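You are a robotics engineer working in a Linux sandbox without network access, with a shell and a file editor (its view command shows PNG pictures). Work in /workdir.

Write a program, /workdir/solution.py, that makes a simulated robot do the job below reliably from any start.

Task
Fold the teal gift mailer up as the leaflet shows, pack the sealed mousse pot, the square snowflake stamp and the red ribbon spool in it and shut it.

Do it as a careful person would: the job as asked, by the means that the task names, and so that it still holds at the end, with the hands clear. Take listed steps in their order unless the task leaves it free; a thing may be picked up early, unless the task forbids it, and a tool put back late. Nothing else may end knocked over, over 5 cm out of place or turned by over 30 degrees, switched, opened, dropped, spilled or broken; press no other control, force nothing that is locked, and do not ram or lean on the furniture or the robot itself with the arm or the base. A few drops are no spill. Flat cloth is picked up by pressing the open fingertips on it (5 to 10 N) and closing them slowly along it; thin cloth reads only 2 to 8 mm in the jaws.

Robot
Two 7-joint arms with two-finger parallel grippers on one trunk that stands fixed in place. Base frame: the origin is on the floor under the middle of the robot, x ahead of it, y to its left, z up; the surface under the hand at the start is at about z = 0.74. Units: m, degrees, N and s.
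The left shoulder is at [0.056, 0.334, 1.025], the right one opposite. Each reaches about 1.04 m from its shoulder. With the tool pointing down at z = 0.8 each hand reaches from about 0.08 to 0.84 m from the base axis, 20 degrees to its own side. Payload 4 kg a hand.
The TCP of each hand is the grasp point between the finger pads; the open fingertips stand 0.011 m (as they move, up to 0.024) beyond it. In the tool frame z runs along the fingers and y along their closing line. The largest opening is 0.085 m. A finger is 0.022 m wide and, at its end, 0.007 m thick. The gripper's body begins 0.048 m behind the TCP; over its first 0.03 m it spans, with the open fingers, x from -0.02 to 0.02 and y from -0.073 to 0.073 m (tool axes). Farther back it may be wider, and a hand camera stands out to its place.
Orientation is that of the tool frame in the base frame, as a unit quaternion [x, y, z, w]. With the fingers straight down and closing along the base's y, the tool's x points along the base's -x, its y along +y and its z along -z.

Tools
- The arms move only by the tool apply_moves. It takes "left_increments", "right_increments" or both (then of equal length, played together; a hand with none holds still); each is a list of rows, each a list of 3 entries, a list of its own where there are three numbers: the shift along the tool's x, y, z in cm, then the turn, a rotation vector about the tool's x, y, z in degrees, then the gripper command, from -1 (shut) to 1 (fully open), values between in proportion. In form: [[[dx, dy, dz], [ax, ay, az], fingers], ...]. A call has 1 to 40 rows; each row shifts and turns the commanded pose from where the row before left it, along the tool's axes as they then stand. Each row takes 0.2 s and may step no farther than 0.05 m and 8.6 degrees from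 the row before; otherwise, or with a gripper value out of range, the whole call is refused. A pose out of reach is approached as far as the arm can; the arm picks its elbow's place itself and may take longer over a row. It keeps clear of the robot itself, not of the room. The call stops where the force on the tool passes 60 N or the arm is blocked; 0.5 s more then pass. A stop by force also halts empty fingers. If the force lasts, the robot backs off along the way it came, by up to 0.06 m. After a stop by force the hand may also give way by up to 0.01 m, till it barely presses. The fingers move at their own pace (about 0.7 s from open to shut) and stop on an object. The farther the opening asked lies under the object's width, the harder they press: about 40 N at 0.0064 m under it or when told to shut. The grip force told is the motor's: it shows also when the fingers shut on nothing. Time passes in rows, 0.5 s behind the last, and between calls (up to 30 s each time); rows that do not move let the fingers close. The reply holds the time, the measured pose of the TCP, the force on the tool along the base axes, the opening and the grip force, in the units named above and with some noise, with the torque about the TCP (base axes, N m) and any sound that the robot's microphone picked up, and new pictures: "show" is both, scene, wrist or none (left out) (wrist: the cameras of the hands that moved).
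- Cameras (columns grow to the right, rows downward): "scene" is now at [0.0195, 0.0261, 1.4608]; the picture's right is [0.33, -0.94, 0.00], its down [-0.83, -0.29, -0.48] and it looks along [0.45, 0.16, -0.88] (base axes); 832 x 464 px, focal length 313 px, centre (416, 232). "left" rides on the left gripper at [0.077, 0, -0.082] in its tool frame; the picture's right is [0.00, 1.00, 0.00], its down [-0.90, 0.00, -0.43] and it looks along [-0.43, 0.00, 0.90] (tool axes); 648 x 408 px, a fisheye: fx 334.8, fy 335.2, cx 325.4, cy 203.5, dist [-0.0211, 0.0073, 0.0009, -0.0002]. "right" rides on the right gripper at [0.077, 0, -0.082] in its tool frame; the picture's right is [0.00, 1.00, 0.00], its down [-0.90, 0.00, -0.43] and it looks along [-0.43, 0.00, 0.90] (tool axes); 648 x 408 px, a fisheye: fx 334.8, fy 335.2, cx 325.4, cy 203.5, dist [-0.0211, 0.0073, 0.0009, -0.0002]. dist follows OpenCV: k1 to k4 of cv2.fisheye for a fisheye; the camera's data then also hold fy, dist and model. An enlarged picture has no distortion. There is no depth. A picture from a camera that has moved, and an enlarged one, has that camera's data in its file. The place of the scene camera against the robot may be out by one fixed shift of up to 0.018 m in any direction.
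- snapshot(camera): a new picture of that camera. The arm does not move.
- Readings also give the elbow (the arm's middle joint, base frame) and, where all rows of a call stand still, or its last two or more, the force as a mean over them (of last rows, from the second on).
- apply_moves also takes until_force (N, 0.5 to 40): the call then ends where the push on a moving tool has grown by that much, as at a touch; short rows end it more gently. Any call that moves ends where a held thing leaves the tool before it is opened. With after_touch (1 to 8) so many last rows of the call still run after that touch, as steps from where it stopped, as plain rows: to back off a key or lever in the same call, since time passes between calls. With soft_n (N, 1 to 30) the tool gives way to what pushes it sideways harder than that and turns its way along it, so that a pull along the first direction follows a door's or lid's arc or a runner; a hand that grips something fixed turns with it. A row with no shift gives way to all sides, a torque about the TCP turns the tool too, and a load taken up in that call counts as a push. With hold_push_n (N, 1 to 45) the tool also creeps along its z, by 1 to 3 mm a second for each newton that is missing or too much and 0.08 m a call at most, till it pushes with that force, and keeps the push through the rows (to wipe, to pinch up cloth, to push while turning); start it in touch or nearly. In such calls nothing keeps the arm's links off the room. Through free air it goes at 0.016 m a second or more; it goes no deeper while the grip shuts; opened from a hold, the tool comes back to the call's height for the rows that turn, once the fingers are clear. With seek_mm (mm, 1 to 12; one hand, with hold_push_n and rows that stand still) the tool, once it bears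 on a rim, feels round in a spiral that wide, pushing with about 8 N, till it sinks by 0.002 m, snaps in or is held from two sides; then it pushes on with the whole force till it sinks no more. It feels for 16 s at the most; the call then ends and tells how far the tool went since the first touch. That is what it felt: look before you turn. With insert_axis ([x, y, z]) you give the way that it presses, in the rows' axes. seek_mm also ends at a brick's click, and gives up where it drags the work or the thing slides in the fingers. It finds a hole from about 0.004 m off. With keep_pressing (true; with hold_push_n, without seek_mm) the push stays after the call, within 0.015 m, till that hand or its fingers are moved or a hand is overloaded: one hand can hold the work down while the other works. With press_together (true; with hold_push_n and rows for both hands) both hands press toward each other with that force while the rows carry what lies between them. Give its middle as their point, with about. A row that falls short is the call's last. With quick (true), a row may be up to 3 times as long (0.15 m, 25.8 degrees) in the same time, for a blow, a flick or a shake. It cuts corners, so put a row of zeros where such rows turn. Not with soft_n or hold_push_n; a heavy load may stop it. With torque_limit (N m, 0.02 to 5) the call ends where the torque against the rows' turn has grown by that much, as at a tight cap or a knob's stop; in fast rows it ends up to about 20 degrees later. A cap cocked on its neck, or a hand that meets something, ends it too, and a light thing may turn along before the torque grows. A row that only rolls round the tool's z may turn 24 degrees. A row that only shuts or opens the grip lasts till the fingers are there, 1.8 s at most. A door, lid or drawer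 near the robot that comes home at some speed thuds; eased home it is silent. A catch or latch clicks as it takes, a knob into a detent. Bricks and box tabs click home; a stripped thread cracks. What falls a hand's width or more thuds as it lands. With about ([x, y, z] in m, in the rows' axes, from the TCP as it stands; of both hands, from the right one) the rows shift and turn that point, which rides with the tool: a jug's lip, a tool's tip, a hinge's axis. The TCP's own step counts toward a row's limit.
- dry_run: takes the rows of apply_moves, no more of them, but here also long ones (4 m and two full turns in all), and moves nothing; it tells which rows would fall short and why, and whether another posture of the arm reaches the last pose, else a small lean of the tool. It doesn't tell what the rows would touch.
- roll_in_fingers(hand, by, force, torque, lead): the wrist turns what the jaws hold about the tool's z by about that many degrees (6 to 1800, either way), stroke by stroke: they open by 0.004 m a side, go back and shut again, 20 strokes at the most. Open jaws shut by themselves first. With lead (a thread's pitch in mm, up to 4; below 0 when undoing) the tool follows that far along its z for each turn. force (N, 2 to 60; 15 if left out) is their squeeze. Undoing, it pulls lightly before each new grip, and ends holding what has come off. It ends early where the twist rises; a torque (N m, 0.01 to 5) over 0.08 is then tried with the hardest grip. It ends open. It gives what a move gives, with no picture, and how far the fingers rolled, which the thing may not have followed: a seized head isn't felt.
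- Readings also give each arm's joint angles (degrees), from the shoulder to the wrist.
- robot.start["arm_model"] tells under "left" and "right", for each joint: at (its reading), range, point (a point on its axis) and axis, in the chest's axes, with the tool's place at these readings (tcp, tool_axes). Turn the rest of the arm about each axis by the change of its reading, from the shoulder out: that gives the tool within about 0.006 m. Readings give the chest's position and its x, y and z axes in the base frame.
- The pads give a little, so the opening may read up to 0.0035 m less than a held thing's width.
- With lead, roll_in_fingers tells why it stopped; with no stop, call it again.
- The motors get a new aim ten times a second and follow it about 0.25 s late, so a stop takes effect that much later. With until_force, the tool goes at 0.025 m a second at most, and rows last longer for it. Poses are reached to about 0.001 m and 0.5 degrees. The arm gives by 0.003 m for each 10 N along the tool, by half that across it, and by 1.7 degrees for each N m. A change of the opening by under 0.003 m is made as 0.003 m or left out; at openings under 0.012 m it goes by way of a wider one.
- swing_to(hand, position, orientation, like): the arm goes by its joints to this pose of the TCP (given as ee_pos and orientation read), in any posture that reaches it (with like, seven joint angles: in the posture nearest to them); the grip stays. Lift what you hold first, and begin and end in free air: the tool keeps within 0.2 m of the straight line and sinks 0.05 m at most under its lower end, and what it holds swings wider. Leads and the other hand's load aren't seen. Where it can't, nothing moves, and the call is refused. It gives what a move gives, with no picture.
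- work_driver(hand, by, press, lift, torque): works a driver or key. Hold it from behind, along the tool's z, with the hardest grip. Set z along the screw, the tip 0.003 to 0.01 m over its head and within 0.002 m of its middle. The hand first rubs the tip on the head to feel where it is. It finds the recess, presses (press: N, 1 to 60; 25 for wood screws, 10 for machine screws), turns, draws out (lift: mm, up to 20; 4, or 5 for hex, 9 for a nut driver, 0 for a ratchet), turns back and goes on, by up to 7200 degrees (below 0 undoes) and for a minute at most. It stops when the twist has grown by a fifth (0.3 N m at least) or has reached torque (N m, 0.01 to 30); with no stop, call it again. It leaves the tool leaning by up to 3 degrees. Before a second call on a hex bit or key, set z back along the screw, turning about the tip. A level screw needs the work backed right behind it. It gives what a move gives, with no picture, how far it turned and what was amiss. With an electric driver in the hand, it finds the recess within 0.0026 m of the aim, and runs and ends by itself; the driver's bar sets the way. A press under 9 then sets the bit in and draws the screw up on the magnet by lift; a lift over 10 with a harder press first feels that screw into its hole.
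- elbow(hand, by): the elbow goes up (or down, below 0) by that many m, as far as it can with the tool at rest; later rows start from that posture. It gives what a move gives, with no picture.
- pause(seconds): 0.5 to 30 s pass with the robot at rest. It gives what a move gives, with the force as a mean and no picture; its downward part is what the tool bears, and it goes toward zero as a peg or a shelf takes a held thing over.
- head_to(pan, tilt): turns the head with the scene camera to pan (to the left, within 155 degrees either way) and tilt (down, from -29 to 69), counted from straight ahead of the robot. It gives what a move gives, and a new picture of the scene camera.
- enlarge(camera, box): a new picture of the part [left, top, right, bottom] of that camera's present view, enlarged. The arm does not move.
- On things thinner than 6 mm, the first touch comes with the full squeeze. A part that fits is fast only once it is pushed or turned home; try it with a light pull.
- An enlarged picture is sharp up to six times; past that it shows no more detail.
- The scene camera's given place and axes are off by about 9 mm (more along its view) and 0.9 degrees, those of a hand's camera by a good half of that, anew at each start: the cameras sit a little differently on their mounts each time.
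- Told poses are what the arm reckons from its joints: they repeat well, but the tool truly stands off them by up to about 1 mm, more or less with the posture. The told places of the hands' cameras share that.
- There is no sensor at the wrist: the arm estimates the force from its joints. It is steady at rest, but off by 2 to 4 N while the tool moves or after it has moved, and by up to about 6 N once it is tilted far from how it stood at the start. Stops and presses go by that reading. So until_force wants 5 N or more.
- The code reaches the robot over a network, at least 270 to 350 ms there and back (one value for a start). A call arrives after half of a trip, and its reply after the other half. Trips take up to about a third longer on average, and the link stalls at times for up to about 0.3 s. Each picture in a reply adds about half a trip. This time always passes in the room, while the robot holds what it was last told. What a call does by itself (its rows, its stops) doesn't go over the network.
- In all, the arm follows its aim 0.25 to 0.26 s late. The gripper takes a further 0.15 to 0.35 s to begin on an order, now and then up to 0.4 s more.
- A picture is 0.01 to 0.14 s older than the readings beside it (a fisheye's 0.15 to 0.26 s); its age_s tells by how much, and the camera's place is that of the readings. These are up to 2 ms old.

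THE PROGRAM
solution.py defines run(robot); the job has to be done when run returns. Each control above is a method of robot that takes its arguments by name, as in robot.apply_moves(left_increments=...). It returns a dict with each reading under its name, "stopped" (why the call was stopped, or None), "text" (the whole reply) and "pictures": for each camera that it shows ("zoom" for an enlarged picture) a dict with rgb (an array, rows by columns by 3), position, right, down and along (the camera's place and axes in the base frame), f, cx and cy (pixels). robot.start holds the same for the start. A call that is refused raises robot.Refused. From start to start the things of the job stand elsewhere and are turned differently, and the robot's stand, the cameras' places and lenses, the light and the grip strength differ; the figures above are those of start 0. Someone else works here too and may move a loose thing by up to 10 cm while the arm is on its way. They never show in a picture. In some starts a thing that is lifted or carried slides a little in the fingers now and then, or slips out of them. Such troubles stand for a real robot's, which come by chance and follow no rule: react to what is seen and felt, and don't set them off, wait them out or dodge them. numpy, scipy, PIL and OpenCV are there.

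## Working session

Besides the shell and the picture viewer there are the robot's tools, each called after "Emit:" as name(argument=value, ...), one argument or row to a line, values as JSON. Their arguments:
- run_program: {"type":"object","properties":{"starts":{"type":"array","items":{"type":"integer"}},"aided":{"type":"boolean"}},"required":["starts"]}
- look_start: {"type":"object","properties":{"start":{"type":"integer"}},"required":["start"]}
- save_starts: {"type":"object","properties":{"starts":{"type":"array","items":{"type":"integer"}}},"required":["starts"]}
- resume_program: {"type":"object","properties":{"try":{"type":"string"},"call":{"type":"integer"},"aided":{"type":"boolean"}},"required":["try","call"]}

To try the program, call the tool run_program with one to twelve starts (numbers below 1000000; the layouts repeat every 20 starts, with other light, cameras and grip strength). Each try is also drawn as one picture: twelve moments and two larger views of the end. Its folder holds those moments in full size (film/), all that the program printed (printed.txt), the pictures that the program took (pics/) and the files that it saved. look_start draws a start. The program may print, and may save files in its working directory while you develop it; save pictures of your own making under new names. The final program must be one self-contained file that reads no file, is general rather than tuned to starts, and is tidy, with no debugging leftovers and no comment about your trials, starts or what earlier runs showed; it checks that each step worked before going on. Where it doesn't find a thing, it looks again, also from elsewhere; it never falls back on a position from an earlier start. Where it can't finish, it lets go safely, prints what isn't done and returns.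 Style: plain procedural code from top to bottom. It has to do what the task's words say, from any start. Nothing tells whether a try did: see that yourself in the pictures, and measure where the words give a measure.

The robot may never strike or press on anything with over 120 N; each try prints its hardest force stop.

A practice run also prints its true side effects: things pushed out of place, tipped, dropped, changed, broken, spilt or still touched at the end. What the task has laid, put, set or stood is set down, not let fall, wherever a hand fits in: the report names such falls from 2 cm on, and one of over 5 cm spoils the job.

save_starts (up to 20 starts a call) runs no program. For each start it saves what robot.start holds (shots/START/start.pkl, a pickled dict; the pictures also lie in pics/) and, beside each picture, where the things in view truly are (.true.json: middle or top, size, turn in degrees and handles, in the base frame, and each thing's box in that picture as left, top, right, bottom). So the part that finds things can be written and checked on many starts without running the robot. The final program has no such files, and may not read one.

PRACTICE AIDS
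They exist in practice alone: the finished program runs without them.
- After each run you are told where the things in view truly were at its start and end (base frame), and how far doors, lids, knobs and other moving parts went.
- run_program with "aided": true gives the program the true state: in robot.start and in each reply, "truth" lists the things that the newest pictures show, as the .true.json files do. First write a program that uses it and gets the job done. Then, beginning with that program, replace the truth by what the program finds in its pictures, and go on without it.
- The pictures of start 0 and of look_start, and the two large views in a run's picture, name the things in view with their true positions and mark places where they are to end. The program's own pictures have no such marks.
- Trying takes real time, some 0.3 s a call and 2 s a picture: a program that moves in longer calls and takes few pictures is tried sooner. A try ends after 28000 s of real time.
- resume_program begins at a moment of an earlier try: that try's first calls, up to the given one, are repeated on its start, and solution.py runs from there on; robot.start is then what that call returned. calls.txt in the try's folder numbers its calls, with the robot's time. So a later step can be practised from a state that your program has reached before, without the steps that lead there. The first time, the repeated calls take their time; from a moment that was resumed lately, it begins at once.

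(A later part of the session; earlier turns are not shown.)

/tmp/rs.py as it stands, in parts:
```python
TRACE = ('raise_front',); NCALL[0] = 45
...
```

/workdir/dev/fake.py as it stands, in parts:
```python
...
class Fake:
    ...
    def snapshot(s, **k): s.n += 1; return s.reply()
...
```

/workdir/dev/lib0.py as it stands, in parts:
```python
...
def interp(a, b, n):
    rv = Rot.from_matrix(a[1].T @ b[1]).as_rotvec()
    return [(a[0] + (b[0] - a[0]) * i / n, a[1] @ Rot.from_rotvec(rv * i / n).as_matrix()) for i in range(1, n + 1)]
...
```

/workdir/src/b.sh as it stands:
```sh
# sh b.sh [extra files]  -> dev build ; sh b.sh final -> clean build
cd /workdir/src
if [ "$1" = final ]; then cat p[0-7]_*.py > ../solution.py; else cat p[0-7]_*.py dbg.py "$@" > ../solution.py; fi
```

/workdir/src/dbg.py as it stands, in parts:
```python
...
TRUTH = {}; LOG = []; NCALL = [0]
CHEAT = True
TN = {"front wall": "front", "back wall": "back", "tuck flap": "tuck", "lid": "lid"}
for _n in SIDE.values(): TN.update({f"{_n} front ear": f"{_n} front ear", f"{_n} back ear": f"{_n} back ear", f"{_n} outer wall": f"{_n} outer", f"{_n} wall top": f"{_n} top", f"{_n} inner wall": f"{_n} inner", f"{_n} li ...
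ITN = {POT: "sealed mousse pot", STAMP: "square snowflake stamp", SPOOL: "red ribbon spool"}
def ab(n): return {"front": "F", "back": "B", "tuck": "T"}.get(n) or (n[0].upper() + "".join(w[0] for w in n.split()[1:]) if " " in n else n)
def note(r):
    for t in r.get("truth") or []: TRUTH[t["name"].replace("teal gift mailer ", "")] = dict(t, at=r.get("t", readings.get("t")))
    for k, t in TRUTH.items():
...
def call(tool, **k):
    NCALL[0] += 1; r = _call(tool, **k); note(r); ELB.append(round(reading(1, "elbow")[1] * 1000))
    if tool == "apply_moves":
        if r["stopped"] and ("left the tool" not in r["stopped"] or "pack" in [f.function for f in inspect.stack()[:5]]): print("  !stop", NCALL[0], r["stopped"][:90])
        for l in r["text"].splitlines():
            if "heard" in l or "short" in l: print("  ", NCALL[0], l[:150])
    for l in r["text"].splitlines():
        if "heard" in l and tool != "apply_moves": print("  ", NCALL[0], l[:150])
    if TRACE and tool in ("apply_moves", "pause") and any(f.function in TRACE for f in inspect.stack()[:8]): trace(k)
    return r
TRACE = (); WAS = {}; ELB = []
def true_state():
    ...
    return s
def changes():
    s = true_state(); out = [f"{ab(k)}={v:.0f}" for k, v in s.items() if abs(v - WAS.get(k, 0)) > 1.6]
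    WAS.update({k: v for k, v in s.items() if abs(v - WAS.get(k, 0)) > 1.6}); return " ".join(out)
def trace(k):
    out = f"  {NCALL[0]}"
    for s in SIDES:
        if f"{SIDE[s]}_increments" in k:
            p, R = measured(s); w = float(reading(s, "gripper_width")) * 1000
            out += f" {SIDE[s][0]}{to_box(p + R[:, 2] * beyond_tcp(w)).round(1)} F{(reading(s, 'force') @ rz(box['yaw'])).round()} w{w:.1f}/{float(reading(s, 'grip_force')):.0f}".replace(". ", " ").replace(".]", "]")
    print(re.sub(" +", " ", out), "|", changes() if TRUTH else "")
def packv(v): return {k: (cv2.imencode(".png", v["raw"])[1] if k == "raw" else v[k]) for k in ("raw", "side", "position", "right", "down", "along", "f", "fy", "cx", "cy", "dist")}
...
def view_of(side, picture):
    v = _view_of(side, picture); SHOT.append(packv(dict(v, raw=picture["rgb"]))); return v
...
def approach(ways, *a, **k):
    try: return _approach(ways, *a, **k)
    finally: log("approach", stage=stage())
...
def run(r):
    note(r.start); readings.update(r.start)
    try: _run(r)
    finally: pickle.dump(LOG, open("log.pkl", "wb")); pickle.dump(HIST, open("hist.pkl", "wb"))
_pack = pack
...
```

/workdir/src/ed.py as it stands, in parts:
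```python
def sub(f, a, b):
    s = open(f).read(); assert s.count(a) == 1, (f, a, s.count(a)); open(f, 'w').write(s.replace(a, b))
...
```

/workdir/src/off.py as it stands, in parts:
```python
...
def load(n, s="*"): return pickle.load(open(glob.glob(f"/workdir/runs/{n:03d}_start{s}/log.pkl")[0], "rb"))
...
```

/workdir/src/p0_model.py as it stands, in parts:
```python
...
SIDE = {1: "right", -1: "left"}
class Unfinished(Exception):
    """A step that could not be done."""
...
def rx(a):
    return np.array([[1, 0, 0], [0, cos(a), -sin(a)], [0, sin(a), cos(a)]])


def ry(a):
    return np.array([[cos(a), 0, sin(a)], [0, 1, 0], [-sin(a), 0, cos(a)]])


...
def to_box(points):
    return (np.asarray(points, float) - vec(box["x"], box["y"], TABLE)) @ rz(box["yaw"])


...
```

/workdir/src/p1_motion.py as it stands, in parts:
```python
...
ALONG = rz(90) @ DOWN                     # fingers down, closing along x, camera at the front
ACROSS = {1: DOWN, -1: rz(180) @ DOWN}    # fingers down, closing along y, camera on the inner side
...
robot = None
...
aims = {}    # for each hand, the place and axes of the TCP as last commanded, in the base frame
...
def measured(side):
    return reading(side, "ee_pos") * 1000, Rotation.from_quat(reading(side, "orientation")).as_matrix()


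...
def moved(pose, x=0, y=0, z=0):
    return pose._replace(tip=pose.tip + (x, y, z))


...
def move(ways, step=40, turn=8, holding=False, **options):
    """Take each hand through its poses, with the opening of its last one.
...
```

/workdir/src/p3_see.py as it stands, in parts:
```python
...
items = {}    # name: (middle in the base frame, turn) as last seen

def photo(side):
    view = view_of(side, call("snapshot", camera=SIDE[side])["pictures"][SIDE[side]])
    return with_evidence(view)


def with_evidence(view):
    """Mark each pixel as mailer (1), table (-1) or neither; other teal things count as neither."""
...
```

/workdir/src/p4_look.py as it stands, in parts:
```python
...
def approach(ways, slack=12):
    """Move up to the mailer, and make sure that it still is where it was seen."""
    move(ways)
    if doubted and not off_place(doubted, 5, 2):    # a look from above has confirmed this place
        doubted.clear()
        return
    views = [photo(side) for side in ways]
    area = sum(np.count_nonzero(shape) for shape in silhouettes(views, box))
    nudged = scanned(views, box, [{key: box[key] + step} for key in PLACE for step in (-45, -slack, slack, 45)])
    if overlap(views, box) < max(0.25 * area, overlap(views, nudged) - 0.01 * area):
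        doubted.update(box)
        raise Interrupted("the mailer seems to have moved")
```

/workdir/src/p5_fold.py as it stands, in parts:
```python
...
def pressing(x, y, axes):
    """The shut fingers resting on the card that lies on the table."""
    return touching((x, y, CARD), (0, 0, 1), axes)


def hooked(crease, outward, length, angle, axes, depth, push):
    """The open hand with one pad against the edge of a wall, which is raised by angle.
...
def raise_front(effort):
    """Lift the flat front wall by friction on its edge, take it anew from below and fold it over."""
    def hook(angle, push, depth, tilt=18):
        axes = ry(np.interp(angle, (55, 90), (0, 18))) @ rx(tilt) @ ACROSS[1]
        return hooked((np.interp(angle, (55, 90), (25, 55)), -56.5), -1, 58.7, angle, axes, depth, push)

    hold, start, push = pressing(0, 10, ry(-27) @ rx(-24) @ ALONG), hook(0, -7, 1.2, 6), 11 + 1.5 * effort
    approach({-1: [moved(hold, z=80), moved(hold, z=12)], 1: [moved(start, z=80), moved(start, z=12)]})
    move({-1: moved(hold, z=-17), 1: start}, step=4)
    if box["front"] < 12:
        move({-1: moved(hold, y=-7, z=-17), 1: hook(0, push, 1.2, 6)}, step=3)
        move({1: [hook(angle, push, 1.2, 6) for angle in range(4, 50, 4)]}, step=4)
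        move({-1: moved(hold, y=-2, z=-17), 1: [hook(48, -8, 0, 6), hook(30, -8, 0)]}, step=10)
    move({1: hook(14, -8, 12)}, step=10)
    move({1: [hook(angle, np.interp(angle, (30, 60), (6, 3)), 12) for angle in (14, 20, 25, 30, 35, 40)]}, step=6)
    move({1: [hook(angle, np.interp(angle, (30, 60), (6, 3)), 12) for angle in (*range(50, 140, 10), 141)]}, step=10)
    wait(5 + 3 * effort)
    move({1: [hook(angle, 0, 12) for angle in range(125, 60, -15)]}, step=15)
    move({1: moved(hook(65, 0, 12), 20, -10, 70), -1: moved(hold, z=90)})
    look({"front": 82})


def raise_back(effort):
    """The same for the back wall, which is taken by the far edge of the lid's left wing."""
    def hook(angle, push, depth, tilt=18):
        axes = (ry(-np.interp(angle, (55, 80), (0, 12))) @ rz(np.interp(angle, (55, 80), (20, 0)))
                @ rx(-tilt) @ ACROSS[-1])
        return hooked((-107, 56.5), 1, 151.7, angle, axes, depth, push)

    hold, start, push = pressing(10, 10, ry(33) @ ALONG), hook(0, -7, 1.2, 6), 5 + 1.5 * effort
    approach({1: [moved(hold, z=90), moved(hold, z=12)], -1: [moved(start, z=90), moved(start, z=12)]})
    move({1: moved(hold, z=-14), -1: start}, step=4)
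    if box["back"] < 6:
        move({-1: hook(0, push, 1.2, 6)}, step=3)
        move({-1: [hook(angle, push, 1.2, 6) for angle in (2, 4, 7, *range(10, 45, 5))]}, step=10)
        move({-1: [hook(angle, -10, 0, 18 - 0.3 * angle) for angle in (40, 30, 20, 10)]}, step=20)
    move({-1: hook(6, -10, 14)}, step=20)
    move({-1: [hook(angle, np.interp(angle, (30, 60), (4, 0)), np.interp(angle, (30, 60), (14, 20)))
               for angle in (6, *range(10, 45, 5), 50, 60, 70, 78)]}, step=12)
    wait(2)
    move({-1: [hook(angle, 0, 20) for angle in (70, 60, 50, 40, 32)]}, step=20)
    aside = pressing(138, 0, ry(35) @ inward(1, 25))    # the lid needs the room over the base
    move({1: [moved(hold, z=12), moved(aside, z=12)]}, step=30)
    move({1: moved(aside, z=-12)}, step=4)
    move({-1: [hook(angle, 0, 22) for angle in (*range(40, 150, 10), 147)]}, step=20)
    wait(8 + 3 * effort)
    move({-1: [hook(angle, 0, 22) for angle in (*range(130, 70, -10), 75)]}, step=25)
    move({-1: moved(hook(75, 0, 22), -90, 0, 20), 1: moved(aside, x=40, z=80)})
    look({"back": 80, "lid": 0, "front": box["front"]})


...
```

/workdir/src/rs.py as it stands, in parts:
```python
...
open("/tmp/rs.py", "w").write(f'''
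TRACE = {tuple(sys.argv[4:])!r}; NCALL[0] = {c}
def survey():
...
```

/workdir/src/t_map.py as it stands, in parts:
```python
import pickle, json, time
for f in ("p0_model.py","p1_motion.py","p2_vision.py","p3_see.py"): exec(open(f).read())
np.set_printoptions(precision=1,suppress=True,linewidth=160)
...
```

```bash
cd /workdir/src; cat > /tmp/ex.py <<'EOF'
def raise_front(effort):
    def hook(angle, push, depth, tilt=18):
        axes = ry(np.interp(angle, (55, 90), (0, 18))) @ rx(tilt) @ ACROSS[1]
        return hooked((np.interp(angle, (55, 90), (25, 55)), -56.5), -1, 58.7, angle, axes, depth, push)
    hold, start, push = pressing(0, 10, ry(-27) @ rx(-24) @ ALONG), hook(0, -7, 1.2, 6), 11
    approach({-1: [moved(hold, z=80), moved(hold, z=12)], 1: [moved(start, z=80), moved(start, z=12)]})
    move({-1: moved(hold, z=-17), 1: start}, step=4)
    move({-1: moved(hold, y=-7, z=-17), 1: hook(0, push, 1.2, 6)}, step=3)
    move({1: [hook(angle, push, 1.2, 6) for angle in range(4, 50, 4)]}, step=4); photo(1)
    move({-1: moved(hold, y=-2, z=-17), 1: [hook(48, -8, 0, 6), hook(30, -8, 0)]}, step=10); photo(1)
    raise Unfinished("test")
EOF
EXTRA=/tmp/ex.py python3 rs.py 44 11 45 raise_front
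```

```text
built 510.01 126.08
```

Emit:
resume_program(
  try="044_start11",
  call=45,
  aided=true,
)

```text
start 11: the program ran to its end; ended at 118 s after 17 calls; force stops 0; side effects: none; picture: runs/048_start11/film.png
truly, at the start (base frame, m): teal gift mailer middle [0.501, 0.08, 0.741], turned -137.0 degrees; sealed mousse pot middle [0.426, -0.239, 0.752], turned -80.0 degrees; teal gift mailer inside top [0.504, 0.077, 0.743], turned -137.0 degrees; square snowflake stamp middle [0.538, -0.203, 0.752], turned -69.0 degrees; red ribbon spool middle [0.67, -0.24, 0.751], turned -97.0 degrees; teal gift mailer back wall middle [0.56, 0.017, 0.741], turned to -0.0 degrees (shut 90.0, open 0.0); teal gift mailer left outer wall middle [0.591, 0.164, 0.741], turned to -0.0 degrees (shut 90.0, open 0.0); teal gift mailer front wall middle [0.443, 0.142, 0.741], turned to 0.0 degrees (shut 90.0, open 0.0); teal gift mailer left back ear middle [0.642, 0.097, 0.741], turned to 0.0 degrees (shut 90.0, open 0.0); teal gift mailer left wall top middle [0.614, 0.186, 0.741], turned to 0.0 degrees (shut 90.0, open 0.0); teal gift mailer left front ear middle [0.527, 0.22, 0.741], turned to -0.0 degrees (shut 90.0, open 0.0); teal gift mailer left inner wall middle [0.637, 0.207, 0.741], turned to 0.0 degrees (shut 90.0, open 0.0); teal gift mailer right outer wall middle [0.412, -0.004, 0.741], turned to -0.0 degrees (shut 90.0, open 0.0); teal gift mailer lid middle [0.617, -0.044, 0.741], turned to -0.0 degrees (shut 90.0, open 0.0); teal gift mailer right back ear middle [0.475, -0.06, 0.741], turned to 0.0 degrees (shut 90.0, open 0.0); teal gift mailer left lid wing middle [0.693, 0.026, 0.741], turned to 0.0 degrees (shut 90.0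, open 0.0)
truly, at the end (base frame, m): teal gift mailer middle [0.513, 0.129, 0.742], turned -90.0 degrees; sealed mousse pot middle [0.426, -0.239, 0.752], turned -80.0 degrees; teal gift mailer inside top [0.517, 0.129, 0.743], turned -90.0 degrees; square snowflake stamp middle [0.538, -0.203, 0.752], turned -69.0 degrees; red ribbon spool middle [0.67, -0.24, 0.751], turned -97.0 degrees; teal gift mailer back wall middle [0.598, 0.128, 0.742], turned to 0.0 degrees (shut 90.0, open 0.0); teal gift mailer left back ear middle [0.597, 0.243, 0.742], turned to 0.1 degrees (shut 90.0, open 0.0); teal gift mailer left outer wall middle [0.513, 0.251, 0.742], turned to 0.0 degrees (shut 90.0, open 0.0); teal gift mailer front wall middle [0.429, 0.129, 0.75], turned to 17.1 degrees (shut 90.0, open 0.0); teal gift mailer left wall top middle [0.513, 0.284, 0.742], turned to 0.5 degrees (shut 90.0, open 0.0); teal gift mailer lid middle [0.682, 0.128, 0.742], turned to -0.0 degrees (shut 90.0, open 0.0); teal gift mailer right front ear middle [0.429, 0.014, 0.75], turned to 0.0 degrees (shut 90.0, open 0.0); teal gift mailer left lid wing middle [0.683, 0.231, 0.742], turned to 0.1 degrees (shut 90.0, open 0.0); teal gift mailer left front ear middle [0.43, 0.244, 0.75], turned to 0.1 degrees (shut 90.0, open 0.0); teal gift mailer left inner wall middle [0.514, 0.315, 0.742], turned to 0.0 degrees (shut 90.0, open 0.0); teal gift mailer right back ear middle [0.596, 0.013, 0.742], turned to 0.0 degrees (shut 90.0, open 0.0)
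truly, parts that move: teal gift mailer back wall turns from 90 (shut) to 0 (open) degrees: -0 at the start, -0 to -0 on the way, 0 at the end; teal gift mailer left outer wall turns from 90 (shut) to 0 (open) degrees: -0 at the start, -0 to -0 on the way, 0 at the end; teal gift mailer front wall turns from 90 (shut) to 0 (open) degrees: 0 at the start, 0 to 42.1 on the way, 17.1 at the end; teal gift mailer left back ear turns from 90 (shut) to 0 (open) degrees: 0 at the start, 0 to 0.1 on the way, 0.1 at the end; teal gift mailer left wall top turns from 90 (shut) to 0 (open) degrees: 0 at the start, 0 to 0.5 on the way, 0.5 at the end; teal gift mailer left front ear turns from 90 (shut) to 0 (open) degrees: -0 at the start, -0 to 0.1 on the way, 0.1 at the end; teal gift mailer left inner wall turns from 90 (shut) to 0 (open) degrees: 0 at the start, 0 to 0 on the way, 0 at the end; teal gift mailer right outer wall turns from 90 (shut) to 0 (open) degrees: -0 at the start, -0 to -0 on the way, 0 at the end
[49 t89] calibrate  x=510 y=127 yaw=-90 err[-0.5 -0.2 -0.1]  
 50 r[ 24.9 -78.7 14.6] F[ 1 -1 -0] w85.3/0 l[ 0 10.2 19.8] F[-1 0 1] w0.0/34 | 
 53 r[ 24.9 -79.2 4.6] F[1 1 3] w85.5/1 l[-0.1 10.9 6.9] F[-4 -9 32] w0.0/34 | 
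 54 r[ 23.8 -70.8 3.6] F[ 1 -11 6] w85.5/1 l[ 0.1 11 6.7] F[-4 2 30] w0.0/34 | 
 55 r[ 24.1 -55.3 42 ] F[ 3 -14 7] w85.5/0 | F=42
 57 r[ 26.1 -73.7 46.4] F[ 0 -1 -0] w85.3/0 l[ 0.2 11.3 6.8] F[-5 -6 33] w0.0/34 | F=17
Not done: test
```

```bash
cd /workdir; cat > solution.py <<'EOF'
def run(robot):
    print("\n".join(l for l in robot.start["text"].splitlines() if any(k in l for k in ("ee_pos", "force", "joint", "orient", "heard", "stop")))[:900])
    robot.snapshot(camera="right")
EOF
ls runs/044_start11/ runs/044_start11/film | head -40
```

```text
runs/044_start11/:
calls.txt
film
film.png
hist.pkl
log.pkl
pics
printed.txt
solution.py

runs/044_start11/film:
00_0s.png
01_17s.png
02_32s.png
03_51s.png
04_79s.png
05_90s.png
06_114s.png
07_128s.png
08_157s.png
09_190s.png
10_215s.png
11_258s.png
```

Emit:
resume_program(
  try="044_start11",
  call=50,
)

```text
start 11: the program ran to its end; ended at 96 s after 1 calls; force stops 0; side effects: sampler is still touched; sampler front is still touched; picture: runs/049_start11/film.png
truly, at the start (base frame, m): teal gift mailer middle [0.501, 0.08, 0.741], turned -137.0 degrees; sealed mousse pot middle [0.426, -0.239, 0.752], turned -80.0 degrees; teal gift mailer inside top [0.504, 0.077, 0.743], turned -137.0 degrees; square snowflake stamp middle [0.538, -0.203, 0.752], turned -69.0 degrees; red ribbon spool middle [0.67, -0.24, 0.751], turned -97.0 degrees; teal gift mailer back wall middle [0.56, 0.017, 0.741], turned to -0.0 degrees (shut 90.0, open 0.0); teal gift mailer left outer wall middle [0.591, 0.164, 0.741], turned to -0.0 degrees (shut 90.0, open 0.0); teal gift mailer front wall middle [0.443, 0.142, 0.741], turned to 0.0 degrees (shut 90.0, open 0.0); teal gift mailer left back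 ear middle [0.642, 0.097, 0.741], turned to 0.0 degrees (shut 90.0, open 0.0); teal gift mailer left wall top middle [0.614, 0.186, 0.741], turned to 0.0 degrees (shut 90.0, open 0.0); teal gift mailer left front ear middle [0.527, 0.22, 0.741], turned to -0.0 degrees (shut 90.0, open 0.0); teal gift mailer left inner wall middle [0.637, 0.207, 0.741], turned to 0.0 degrees (shut 90.0, open 0.0); teal gift mailer right outer wall middle [0.412, -0.004, 0.741], turned to -0.0 degrees (shut 90.0, open 0.0); teal gift mailer lid middle [0.617, -0.044, 0.741], turned to -0.0 degrees (shut 90.0, open 0.0); teal gift mailer right back ear middle [0.475, -0.06, 0.741], turned to 0.0 degrees (shut 90.0, open 0.0); teal gift mailer left lid wing middle [0.693, 0.026, 0.741], turned to 0.0 degrees (shut 90.0, open 0.0)
truly, at the end (base frame, m): teal gift mailer middle [0.51, 0.127, 0.741], turned -90.0 degrees; sealed mousse pot middle [0.426, -0.239, 0.752], turned -80.0 degrees; teal gift mailer inside top [0.514, 0.127, 0.743], turned -90.0 degrees; square snowflake stamp middle [0.538, -0.203, 0.752], turned -69.0 degrees; red ribbon spool middle [0.67, -0.24, 0.751], turned -97.0 degrees; teal gift mailer front wall middle [0.425, 0.127, 0.741], turned to -0.0 degrees (shut 90.0, open 0.0); teal gift mailer back wall middle [0.596, 0.126, 0.741], turned to 0.0 degrees (shut 90.0, open 0.0); teal gift mailer right front ear middle [0.425, 0.012, 0.742], turned to 0.0 degrees (shut 90.0, open 0.0); teal gift mailer left outer wall middle [0.511, 0.249, 0.742], turned to 0.0 degrees (shut 90.0, open 0.0); teal gift mailer right outer wall middle [0.51, 0.004, 0.741], turned to 0.0 degrees (shut 90.0, open 0.0); teal gift mailer left back ear middle [0.595, 0.241, 0.742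], turned to 0.1 degrees (shut 90.0, open 0.0); teal gift mailer left front ear middle [0.427, 0.242, 0.742], turned to 0.1 degrees (shut 90.0, open 0.0); teal gift mailer right back ear middle [0.594, 0.011, 0.742], turned to 0.0 degrees (shut 90.0, open 0.0); teal gift mailer right wall top middle [0.509, -0.028, 0.742], turned to 0.0 degrees (shut 90.0, open 0.0); teal gift mailer left wall top middle [0.511, 0.282, 0.742], turned to 0.5 degrees (shut 90.0, open 0.0); teal gift mailer lid middle [0.68, 0.126, 0.741], turned to -0.0 degrees (shut 90.0, open 0.0)
truly, parts that move: teal gift mailer back wall turns from 90 (shut) to 0 (open) degrees: -0 at the start, -0 to -0 on the way, 0 at the end; teal gift mailer left outer wall turns from 90 (shut) to 0 (open) degrees: -0 at the start, -0 to -0 on the way, 0 at the end; teal gift mailer front wall turns from 90 (shut) to 0 (open) degrees: 0 at the start, 0 to 0 on the way, -0 at the end; teal gift mailer left back ear turns from 90 (shut) to 0 (open) degrees: 0 at the start, 0 to 0.1 on the way, 0.1 at the end; teal gift mailer left wall top turns from 90 (shut) to 0 (open) degrees: 0 at the start, 0 to 0.5 on the way, 0.5 at the end; teal gift mailer left front ear turns from 90 (shut) to 0 (open) degrees: -0 at the start, -0 to 0.1 on the way, 0.1 at the end; teal gift mailer left inner wall turns from 90 (shut) to 0 (open) degrees: 0 at the start, 0 to 0 on the way, 0 at the end; teal gift mailer right outer wall turns from 90 (shut) to 0 (open) degrees: -0 at the start, -0 to -0 on the way, 0 at the end
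left_ee_pos: [0.5288, 0.1367, 0.7664]
left_orientation: [0.051, 0.951, -0.232, -0.196]
left_force: [-0.2, 5.2, 27.1]
left_grip_force: 33.6
left_joint angles: [-16.5, 71.9, -51.2, 71.4, 18.7, 69.4, 162.2]
right_ee_pos: [0.446, 0.1034, 0.7583]
right_orientation: [0.71, 0.702, 0.038, 0.032]
right_force: [-1.8, -1.4, 2.6]
right_grip_force: 0.5
right_joint angles: [46.5, 52.5, -6.9, 81.5, 14.1, 43.1, 28.8]
left joints allow a turn about the tool's z of: [40.0, -360.0]
right joints allow a turn about the tool's z of: [260.0, -180.0]
```

View /workdir/runs/049_start11/film.png

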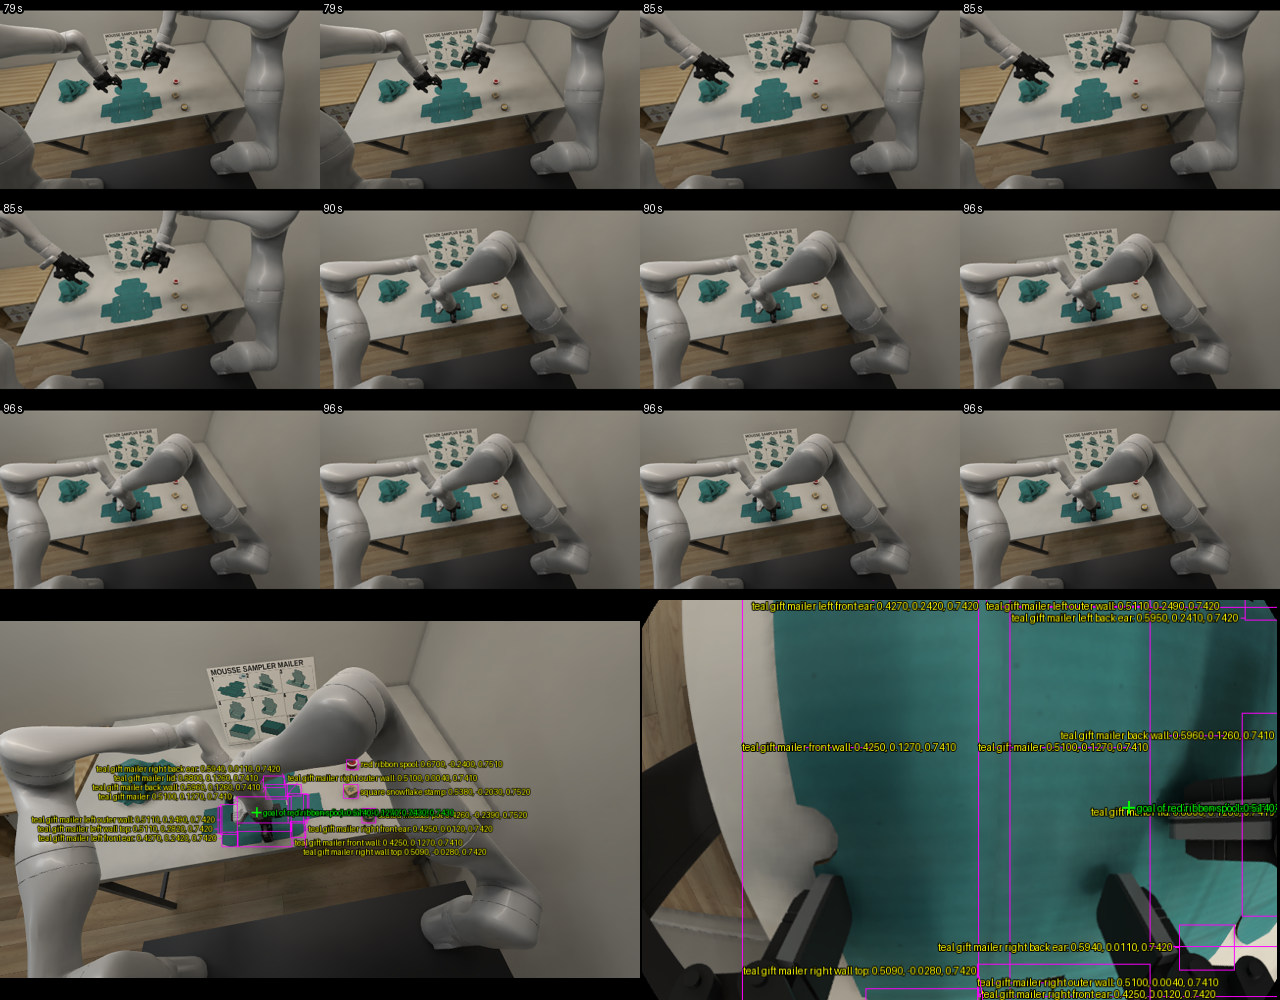

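Emit:
resume_program(
  try="044_start11",
  call=49,
)

```text
start 11: the program ran to its end; ended at 94 s after 1 calls; force stops 0; side effects: sampler is still touched; picture: runs/050_start11/film.png
truly, at the start (base frame, m): teal gift mailer middle [0.501, 0.08, 0.741], turned -137.0 degrees; sealed mousse pot middle [0.426, -0.239, 0.752], turned -80.0 degrees; teal gift mailer inside top [0.504, 0.077, 0.743], turned -137.0 degrees; square snowflake stamp middle [0.538, -0.203, 0.752], turned -69.0 degrees; red ribbon spool middle [0.67, -0.24, 0.751], turned -97.0 degrees; teal gift mailer back wall middle [0.56, 0.017, 0.741], turned to -0.0 degrees (shut 90.0, open 0.0); teal gift mailer left outer wall middle [0.591, 0.164, 0.741], turned to -0.0 degrees (shut 90.0, open 0.0); teal gift mailer front wall middle [0.443, 0.142, 0.741], turned to 0.0 degrees (shut 90.0, open 0.0); teal gift mailer left back ear middle [0.642, 0.097, 0.741], turned to 0.0 degrees (shut 90.0, open 0.0); teal gift mailer left wall top middle [0.614, 0.186, 0.741], turned to 0.0 degrees (shut 90.0, open 0.0); teal gift mailer left front ear middle [0.527, 0.22, 0.741], turned to -0.0 degrees (shut 90.0, open 0.0); teal gift mailer left inner wall middle [0.637, 0.207, 0.741], turned to 0.0 degrees (shut 90.0, open 0.0); teal gift mailer right outer wall middle [0.412, -0.004, 0.741], turned to -0.0 degrees (shut 90.0, open 0.0); teal gift mailer lid middle [0.617, -0.044, 0.741], turned to -0.0 degrees (shut 90.0, open 0.0); teal gift mailer right back ear middle [0.475, -0.06, 0.741], turned to 0.0 degrees (shut 90.0, open 0.0); teal gift mailer left lid wing middle [0.693, 0.026, 0.741], turned to 0.0 degrees (shut 90.0, open 0.0)
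truly, at the end (base frame, m): teal gift mailer middle [0.51, 0.127, 0.741], turned -90.0 degrees; sealed mousse pot middle [0.426, -0.239, 0.752], turned -80.0 degrees; teal gift mailer inside top [0.514, 0.127, 0.743], turned -90.0 degrees; square snowflake stamp middle [0.538, -0.203, 0.752], turned -69.0 degrees; red ribbon spool middle [0.67, -0.24, 0.751], turned -97.0 degrees; teal gift mailer front wall middle [0.425, 0.127, 0.742], turned to 0.0 degrees (shut 90.0, open 0.0); teal gift mailer back wall middle [0.596, 0.126, 0.741], turned to 0.0 degrees (shut 90.0, open 0.0); teal gift mailer right front ear middle [0.425, 0.012, 0.742], turned to 0.0 degrees (shut 90.0, open 0.0); teal gift mailer left outer wall middle [0.511, 0.249, 0.742], turned to 0.0 degrees (shut 90.0, open 0.0); teal gift mailer left back ear middle [0.595, 0.241, 0.742], turned to 0.1 degrees (shut 90.0, open 0.0); teal gift mailer right outer wall middle [0.51, 0.004, 0.741], turned to -0.0 degrees (shut 90.0, open 0.0); teal gift mailer left front ear middle [0.427, 0.242, 0.742], turned to 0.1 degrees (shut 90.0, open 0.0); teal gift mailer right back ear middle [0.594, 0.011, 0.742], turned to 0.0 degrees (shut 90.0, open 0.0); teal gift mailer left wall top middle [0.511, 0.282, 0.742], turned to 0.5 degrees (shut 90.0, open 0.0); teal gift mailer lid middle [0.68, 0.126, 0.741], turned to 0.0 degrees (shut 90.0, open 0.0); teal gift mailer right wall top middle [0.509, -0.028, 0.742], turned to 0.0 degrees (shut 90.0, open 0.0)
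truly, parts that move: teal gift mailer back wall turns from 90 (shut) to 0 (open) degrees: -0 at the start, -0 to -0 on the way, 0 at the end; teal gift mailer left outer wall turns from 90 (shut) to 0 (open) degrees: -0 at the start, -0 to -0 on the way, 0 at the end; teal gift mailer front wall turns from 90 (shut) to 0 (open) degrees: 0 at the start, 0 to 0 on the way, 0 at the end; teal gift mailer left back ear turns from 90 (shut) to 0 (open) degrees: 0 at the start, 0 to 0.1 on the way, 0.1 at the end; teal gift mailer left wall top turns from 90 (shut) to 0 (open) degrees: 0 at the start, 0 to 0.5 on the way, 0.5 at the end; teal gift mailer left front ear turns from 90 (shut) to 0 (open) degrees: -0 at the start, -0 to 0.1 on the way, 0.1 at the end; teal gift mailer left inner wall turns from 90 (shut) to 0 (open) degrees: 0 at the start, 0 to 0 on the way, 0 at the end; teal gift mailer right outer wall turns from 90 (shut) to 0 (open) degrees: -0 at the start, -0 to -0 on the way, -0 at the end
left_ee_pos: [0.5292, 0.1367, 0.7664]
left_orientation: [0.052, 0.95, -0.23, -0.204]
left_force: [-9.2, 7.7, 29.1]
left_grip_force: 33.6
left_joint angles: [-16.0, 72.4, -51.0, 70.0, 18.5, 71.0, 162.4]
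right_ee_pos: [0.4288, 0.1033, 0.7568]
right_orientation: [0.71, 0.702, 0.04, 0.034]
right_force: [0.2, -0.5, -0.3]
right_grip_force: 0.0
right_joint angles: [48.2, 51.5, -6.3, 84.3, 14.3, 41.3, 26.9]
left joints allow a turn about the tool's z of: [30.0, -360.0]
right joints allow a turn about the tool's z of: [260.0, -180.0]
```

```bash
cd /workdir/src; cat > /tmp/t.py <<'EOF'
import sys; sys.path.insert(0, "/workdir/src")
from off import *
for n, s in ((44, 11), (44, 8), (43, 7)):
  for e in load(n, s):
    if e["kind"] != "approach": continue
    out = []
    for v in e["views"][-2:]:
        p, R = e["aims"][v["side"]]
        out.append((v["side"], (np.array(v["position"]) * 1000 - p - R @ (77, 0, -82)).round(1)))
    print(n, s, e["call"], e["stage"], out)
EOF
python3 /tmp/t.py
```

```text
44 11 11 drag_blank [(-1, array([-0.4, -1.1,  0.1])), (1, array([-0.3, -1.1,  0.3]))]
44 11 23 drag_blank [(-1, array([-0.3, -0.7,  0.1])), (1, array([-0.7, -1.6,  0.3]))]
44 11 48 raise_front [(-1, array([-0.9, -0.8,  0.4])), (1, array([-0.4,  0.6,  3.5]))]
44 11 64 raise_front [(-1, array([-0.8, -1.3, -0.1])), (1, array([-0.2,  0.6,  2.9]))]
44 11 80 raise_front [(-1, array([-0.5, -1.6,  0. ])), (1, array([-0.5,  0.9,  3.5]))]
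44 11 96 raise_front [(-1, array([-0.9, -1.5, -0.3])), (1, array([-0.9,  1.8,  3.9]))]
44 8 24 drag_blank [(-1, array([ 0.6,  0.1, -0. ])), (1, array([ 0.7, -0.4, -0.7]))]
44 8 48 raise_front [(-1, array([1.1, 1. , 0.1])), (1, array([1.2, 0.9, 0.6]))]
44 8 64 raise_back [(1, array([1.2, 1.8, 0. ])), (-1, array([0.3, 0.1, 1. ]))]
44 8 84 raise_back [(1, array([0.8, 2.1, 0. ])), (-1, array([0.1, 0.2, 0.6]))]
44 8 103 shift_box [(1, array([0.5, 1.2, 0.9]))]
44 8 114 fold_ears [(1, array([1.6, 1.8, 1. ])), (-1, array([ 0.6, -0.1, -0.7]))]
44 8 130 fold_ears [(-1, array([ 0.1, -0.2,  1. ])), (1, array([ 1.8,  1.2, -0.1]))]
44 8 146 stand_walls [(1, array([1.6, 1.5, 1.2])), (-1, array([ 0.8,  0.3, -1.2]))]
44 8 157 fold_side []
44 8 164 fold_side []
44 8 171 fold_side []
44 8 178 fold_side []
44 8 185 fold_side []
44 8 192 fold_side []
44 8 199 fold_side []
43 7 42 raise_front [(-1, array([-1.4, -1.1,  0.9])), (1, array([-2.1, -0.8,  0.6]))]
43 7 58 raise_back [(1, array([ 0.2, -0.2, -1.6])), (-1, array([-0.8, -1. , -0.7]))]
43 7 77 shift_box [(1, array([ 0.6, -0.4, -1.4]))]
43 7 88 fold_ears [(1, array([-0.1,  0.4, -0.3])), (-1, array([ 0. , -1.3,  0.7]))]
43 7 104 fold_ears [(-1, array([-0. , -1.8, -0.2])), (1, array([ 0.7,  0.6, -0. ]))]
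43 7 120 stand_walls [(1, array([-0.1, -1. , -0.3])), (-1, array([-0.5, -0.3, -0.2]))]
43 7 133 fold_side [(-1, array([ 0.1, -0.5,  0.1])), (1, array([-0.5, -0.2, -0. ]))]
43 7 167 fold_side [(1, array([-1.1, -1.2, -0.7])), (-1, array([-0.9, -1.6,  0.9]))]
43 7 248 fold_tuck [(-1, array([-0.7, -0.7,  0. ])), (1, array([ 0.8, -1.9,  1.1]))]
43 7 261 fold_wing [(1, array([-1.8,  0.9, -0.5])), (-1, array([ 0.2, -0.9, -0.4]))]
43 7 277 fold_wing [(-1, array([-1.5, -0.7,  0.2])), (1, array([-0.1, -0.7, -0.1]))]
43 7 291 shut_lid [(-1, array([-1.1, -0.1, -0. ])), (1, array([ 1. ,  0.8, -0.5]))]
```

```bash
cd /workdir/src
python3 - <<'EOF'
from ed import *
sub("p3_see.py", '''def photo(side):
    view = view_of(side, call("snapshot", camera=SIDE[side])["pictures"][SIDE[side]])
    return with_evidence(view)
''', '''def photo(side):
    """A picture from a hand that rests in free air, where it also shows best how it follows its aim."""
    picture = call("snapshot", camera=SIDE[side])["pictures"][SIDE[side]]
    aims[side] = measured(side)
    return with_evidence(view_of(side, picture))
''')
sub("p4_look.py", '''    move(ways)
    if doubted and''', '''    move(ways)
    views = [photo(side) for side in ways]
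    if doubted and''')
sub("p4_look.py", '''        return
    views = [photo(side) for side in ways]
    area''', '''        return
    area''')
sub("p5_fold.py", '''    hold, start, push = pressing(0, 10, ry(-27) @ rx(-24) @ ALONG), hook(0, -7, 1.2, 6), 11 + 1.5 * effort
''', '''    push, bite = 11 + 1.5 * effort, 1.2 + 0.4 * effort
    hold, start = pressing(0, 10, ry(-27) @ rx(-24) @ ALONG), hook(0, -7, bite, 6)
''')
sub("p5_fold.py", '''1: hook(0, push, 1.2, 6)}, step=3)
        move({1: [hook(angle, push, 1.2, 6) for angle in range(4, 50, 4)]}''', '''1: hook(0, push, bite, 6)}, step=3)
        move({1: [hook(angle, push, bite, 6) for angle in range(4, 50, 4)]}''')
sub("p5_fold.py", '''    hold, start, push = pressing(10, 10, ry(33) @ ALONG), hook(0, -7, 1.2, 6), 5 + 1.5 * effort
''', '''    push, bite = 5 + 1.5 * effort, 1.2 + 0.4 * effort
    hold, start = pressing(10, 10, ry(33) @ ALONG), hook(0, -7, bite, 6)
''')
sub("p5_fold.py", '''        move({-1: hook(0, push, 1.2, 6)}, step=3)
        move({-1: [hook(angle, push, 1.2, 6) for''', '''        move({-1: hook(0, push, bite, 6)}, step=3)
        move({-1: [hook(angle, push, bite, 6) for''')
# dev: everything goes to a file, only the last line is printed
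sub("dbg.py", "CHEAT = True\n", '''CHEAT = True
import builtins
OUT = []; QUIET = True
def print(*a):
    OUT.append(" ".join(map(str, a)))
    if not QUIET or OUT[-1].startswith(("Not done", "Starting")): builtins.print(OUT[-1])
''')
sub("dbg.py", '''    finally: pickle.dump(LOG''', '''    finally: open("out.txt", "w").write("\\n".join(OUT) + "\\n"); open("trace.txt", "w").write("\\n".join(TR) + "\\n"); pickle.dump(LOG''')
sub("dbg.py", '''    if TRACE and tool in ("apply_moves", "pause") and any(f.function in TRACE for f in inspect.stack()[:8]): trace(k)
''', '''    if tool in ("apply_moves", "pause"):
        fs = [f.function for f in inspect.stack(0)[1:8]]; TR.append(next((f for f in fs if f not in ("move", "wait", "<lambda>")), "")[:11] + trace(k))
        if any(f in TRACE for f in fs): print(TR[-1])
''')
sub("dbg.py", "TRACE = (); WAS = {}; ELB = []", "TRACE = (); WAS = {}; WAS2 = {}; ELB = []; TR = []")
sub("dbg.py", "def changes():", "def changes(WAS=WAS):")
sub("dbg.py", '''    print(re.sub(" +", " ", out), "|", changes() if TRUTH else "")''', '''    if TRUTH:
        out += " | " + changes(WAS2)
        for n, t in ITN.items():
            if t in TRUTH and np.linalg.norm(np.subtract(TRUTH[t]["centre"], WAS2.get(n, 0))) > 0.0015:
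                WAS2[n] = TRUTH[t]["centre"]; out += f" {n[:3]}{to_box(np.array(WAS2[n]) * 1000).round()}t{TRUTH[t].get('tilt')}"
    return re.sub(" +", " ", out)''')
sub("rs.py", "NCALL[0] = {c}", "NCALL[0] = {c}; QUIET = False")
EOF
sh b.sh; timeout 500 python3 fake.py 500 130 -90 510 130 2>&1 | tail -5 | cut -c1-200
```

```text
!! pack:98 (15 rows): {'right fol/Rwing': (6, -1.2), 'right knuckle/Rwing': (7, -1.2), 'right padP/Rwing': (8, -1.2), 'right fol/lid': (9, -1.2), 'right knuckle/lid': (9, -1.2), 'right padP/lid': (9, 
!! fold_wing:143 (16 rows): {'right fol/lid': (15, 0.9)}
!! fold_wing:143 (16 rows): {'left fol/lid': (15, 0.9)}
!! shut_lid:166 (18 rows): {'right IK': (11, 3, [-1.0, 32.0, -33.0, 120.0, -54.0, 7.0, 175.0])}
calls 226 time 546
```

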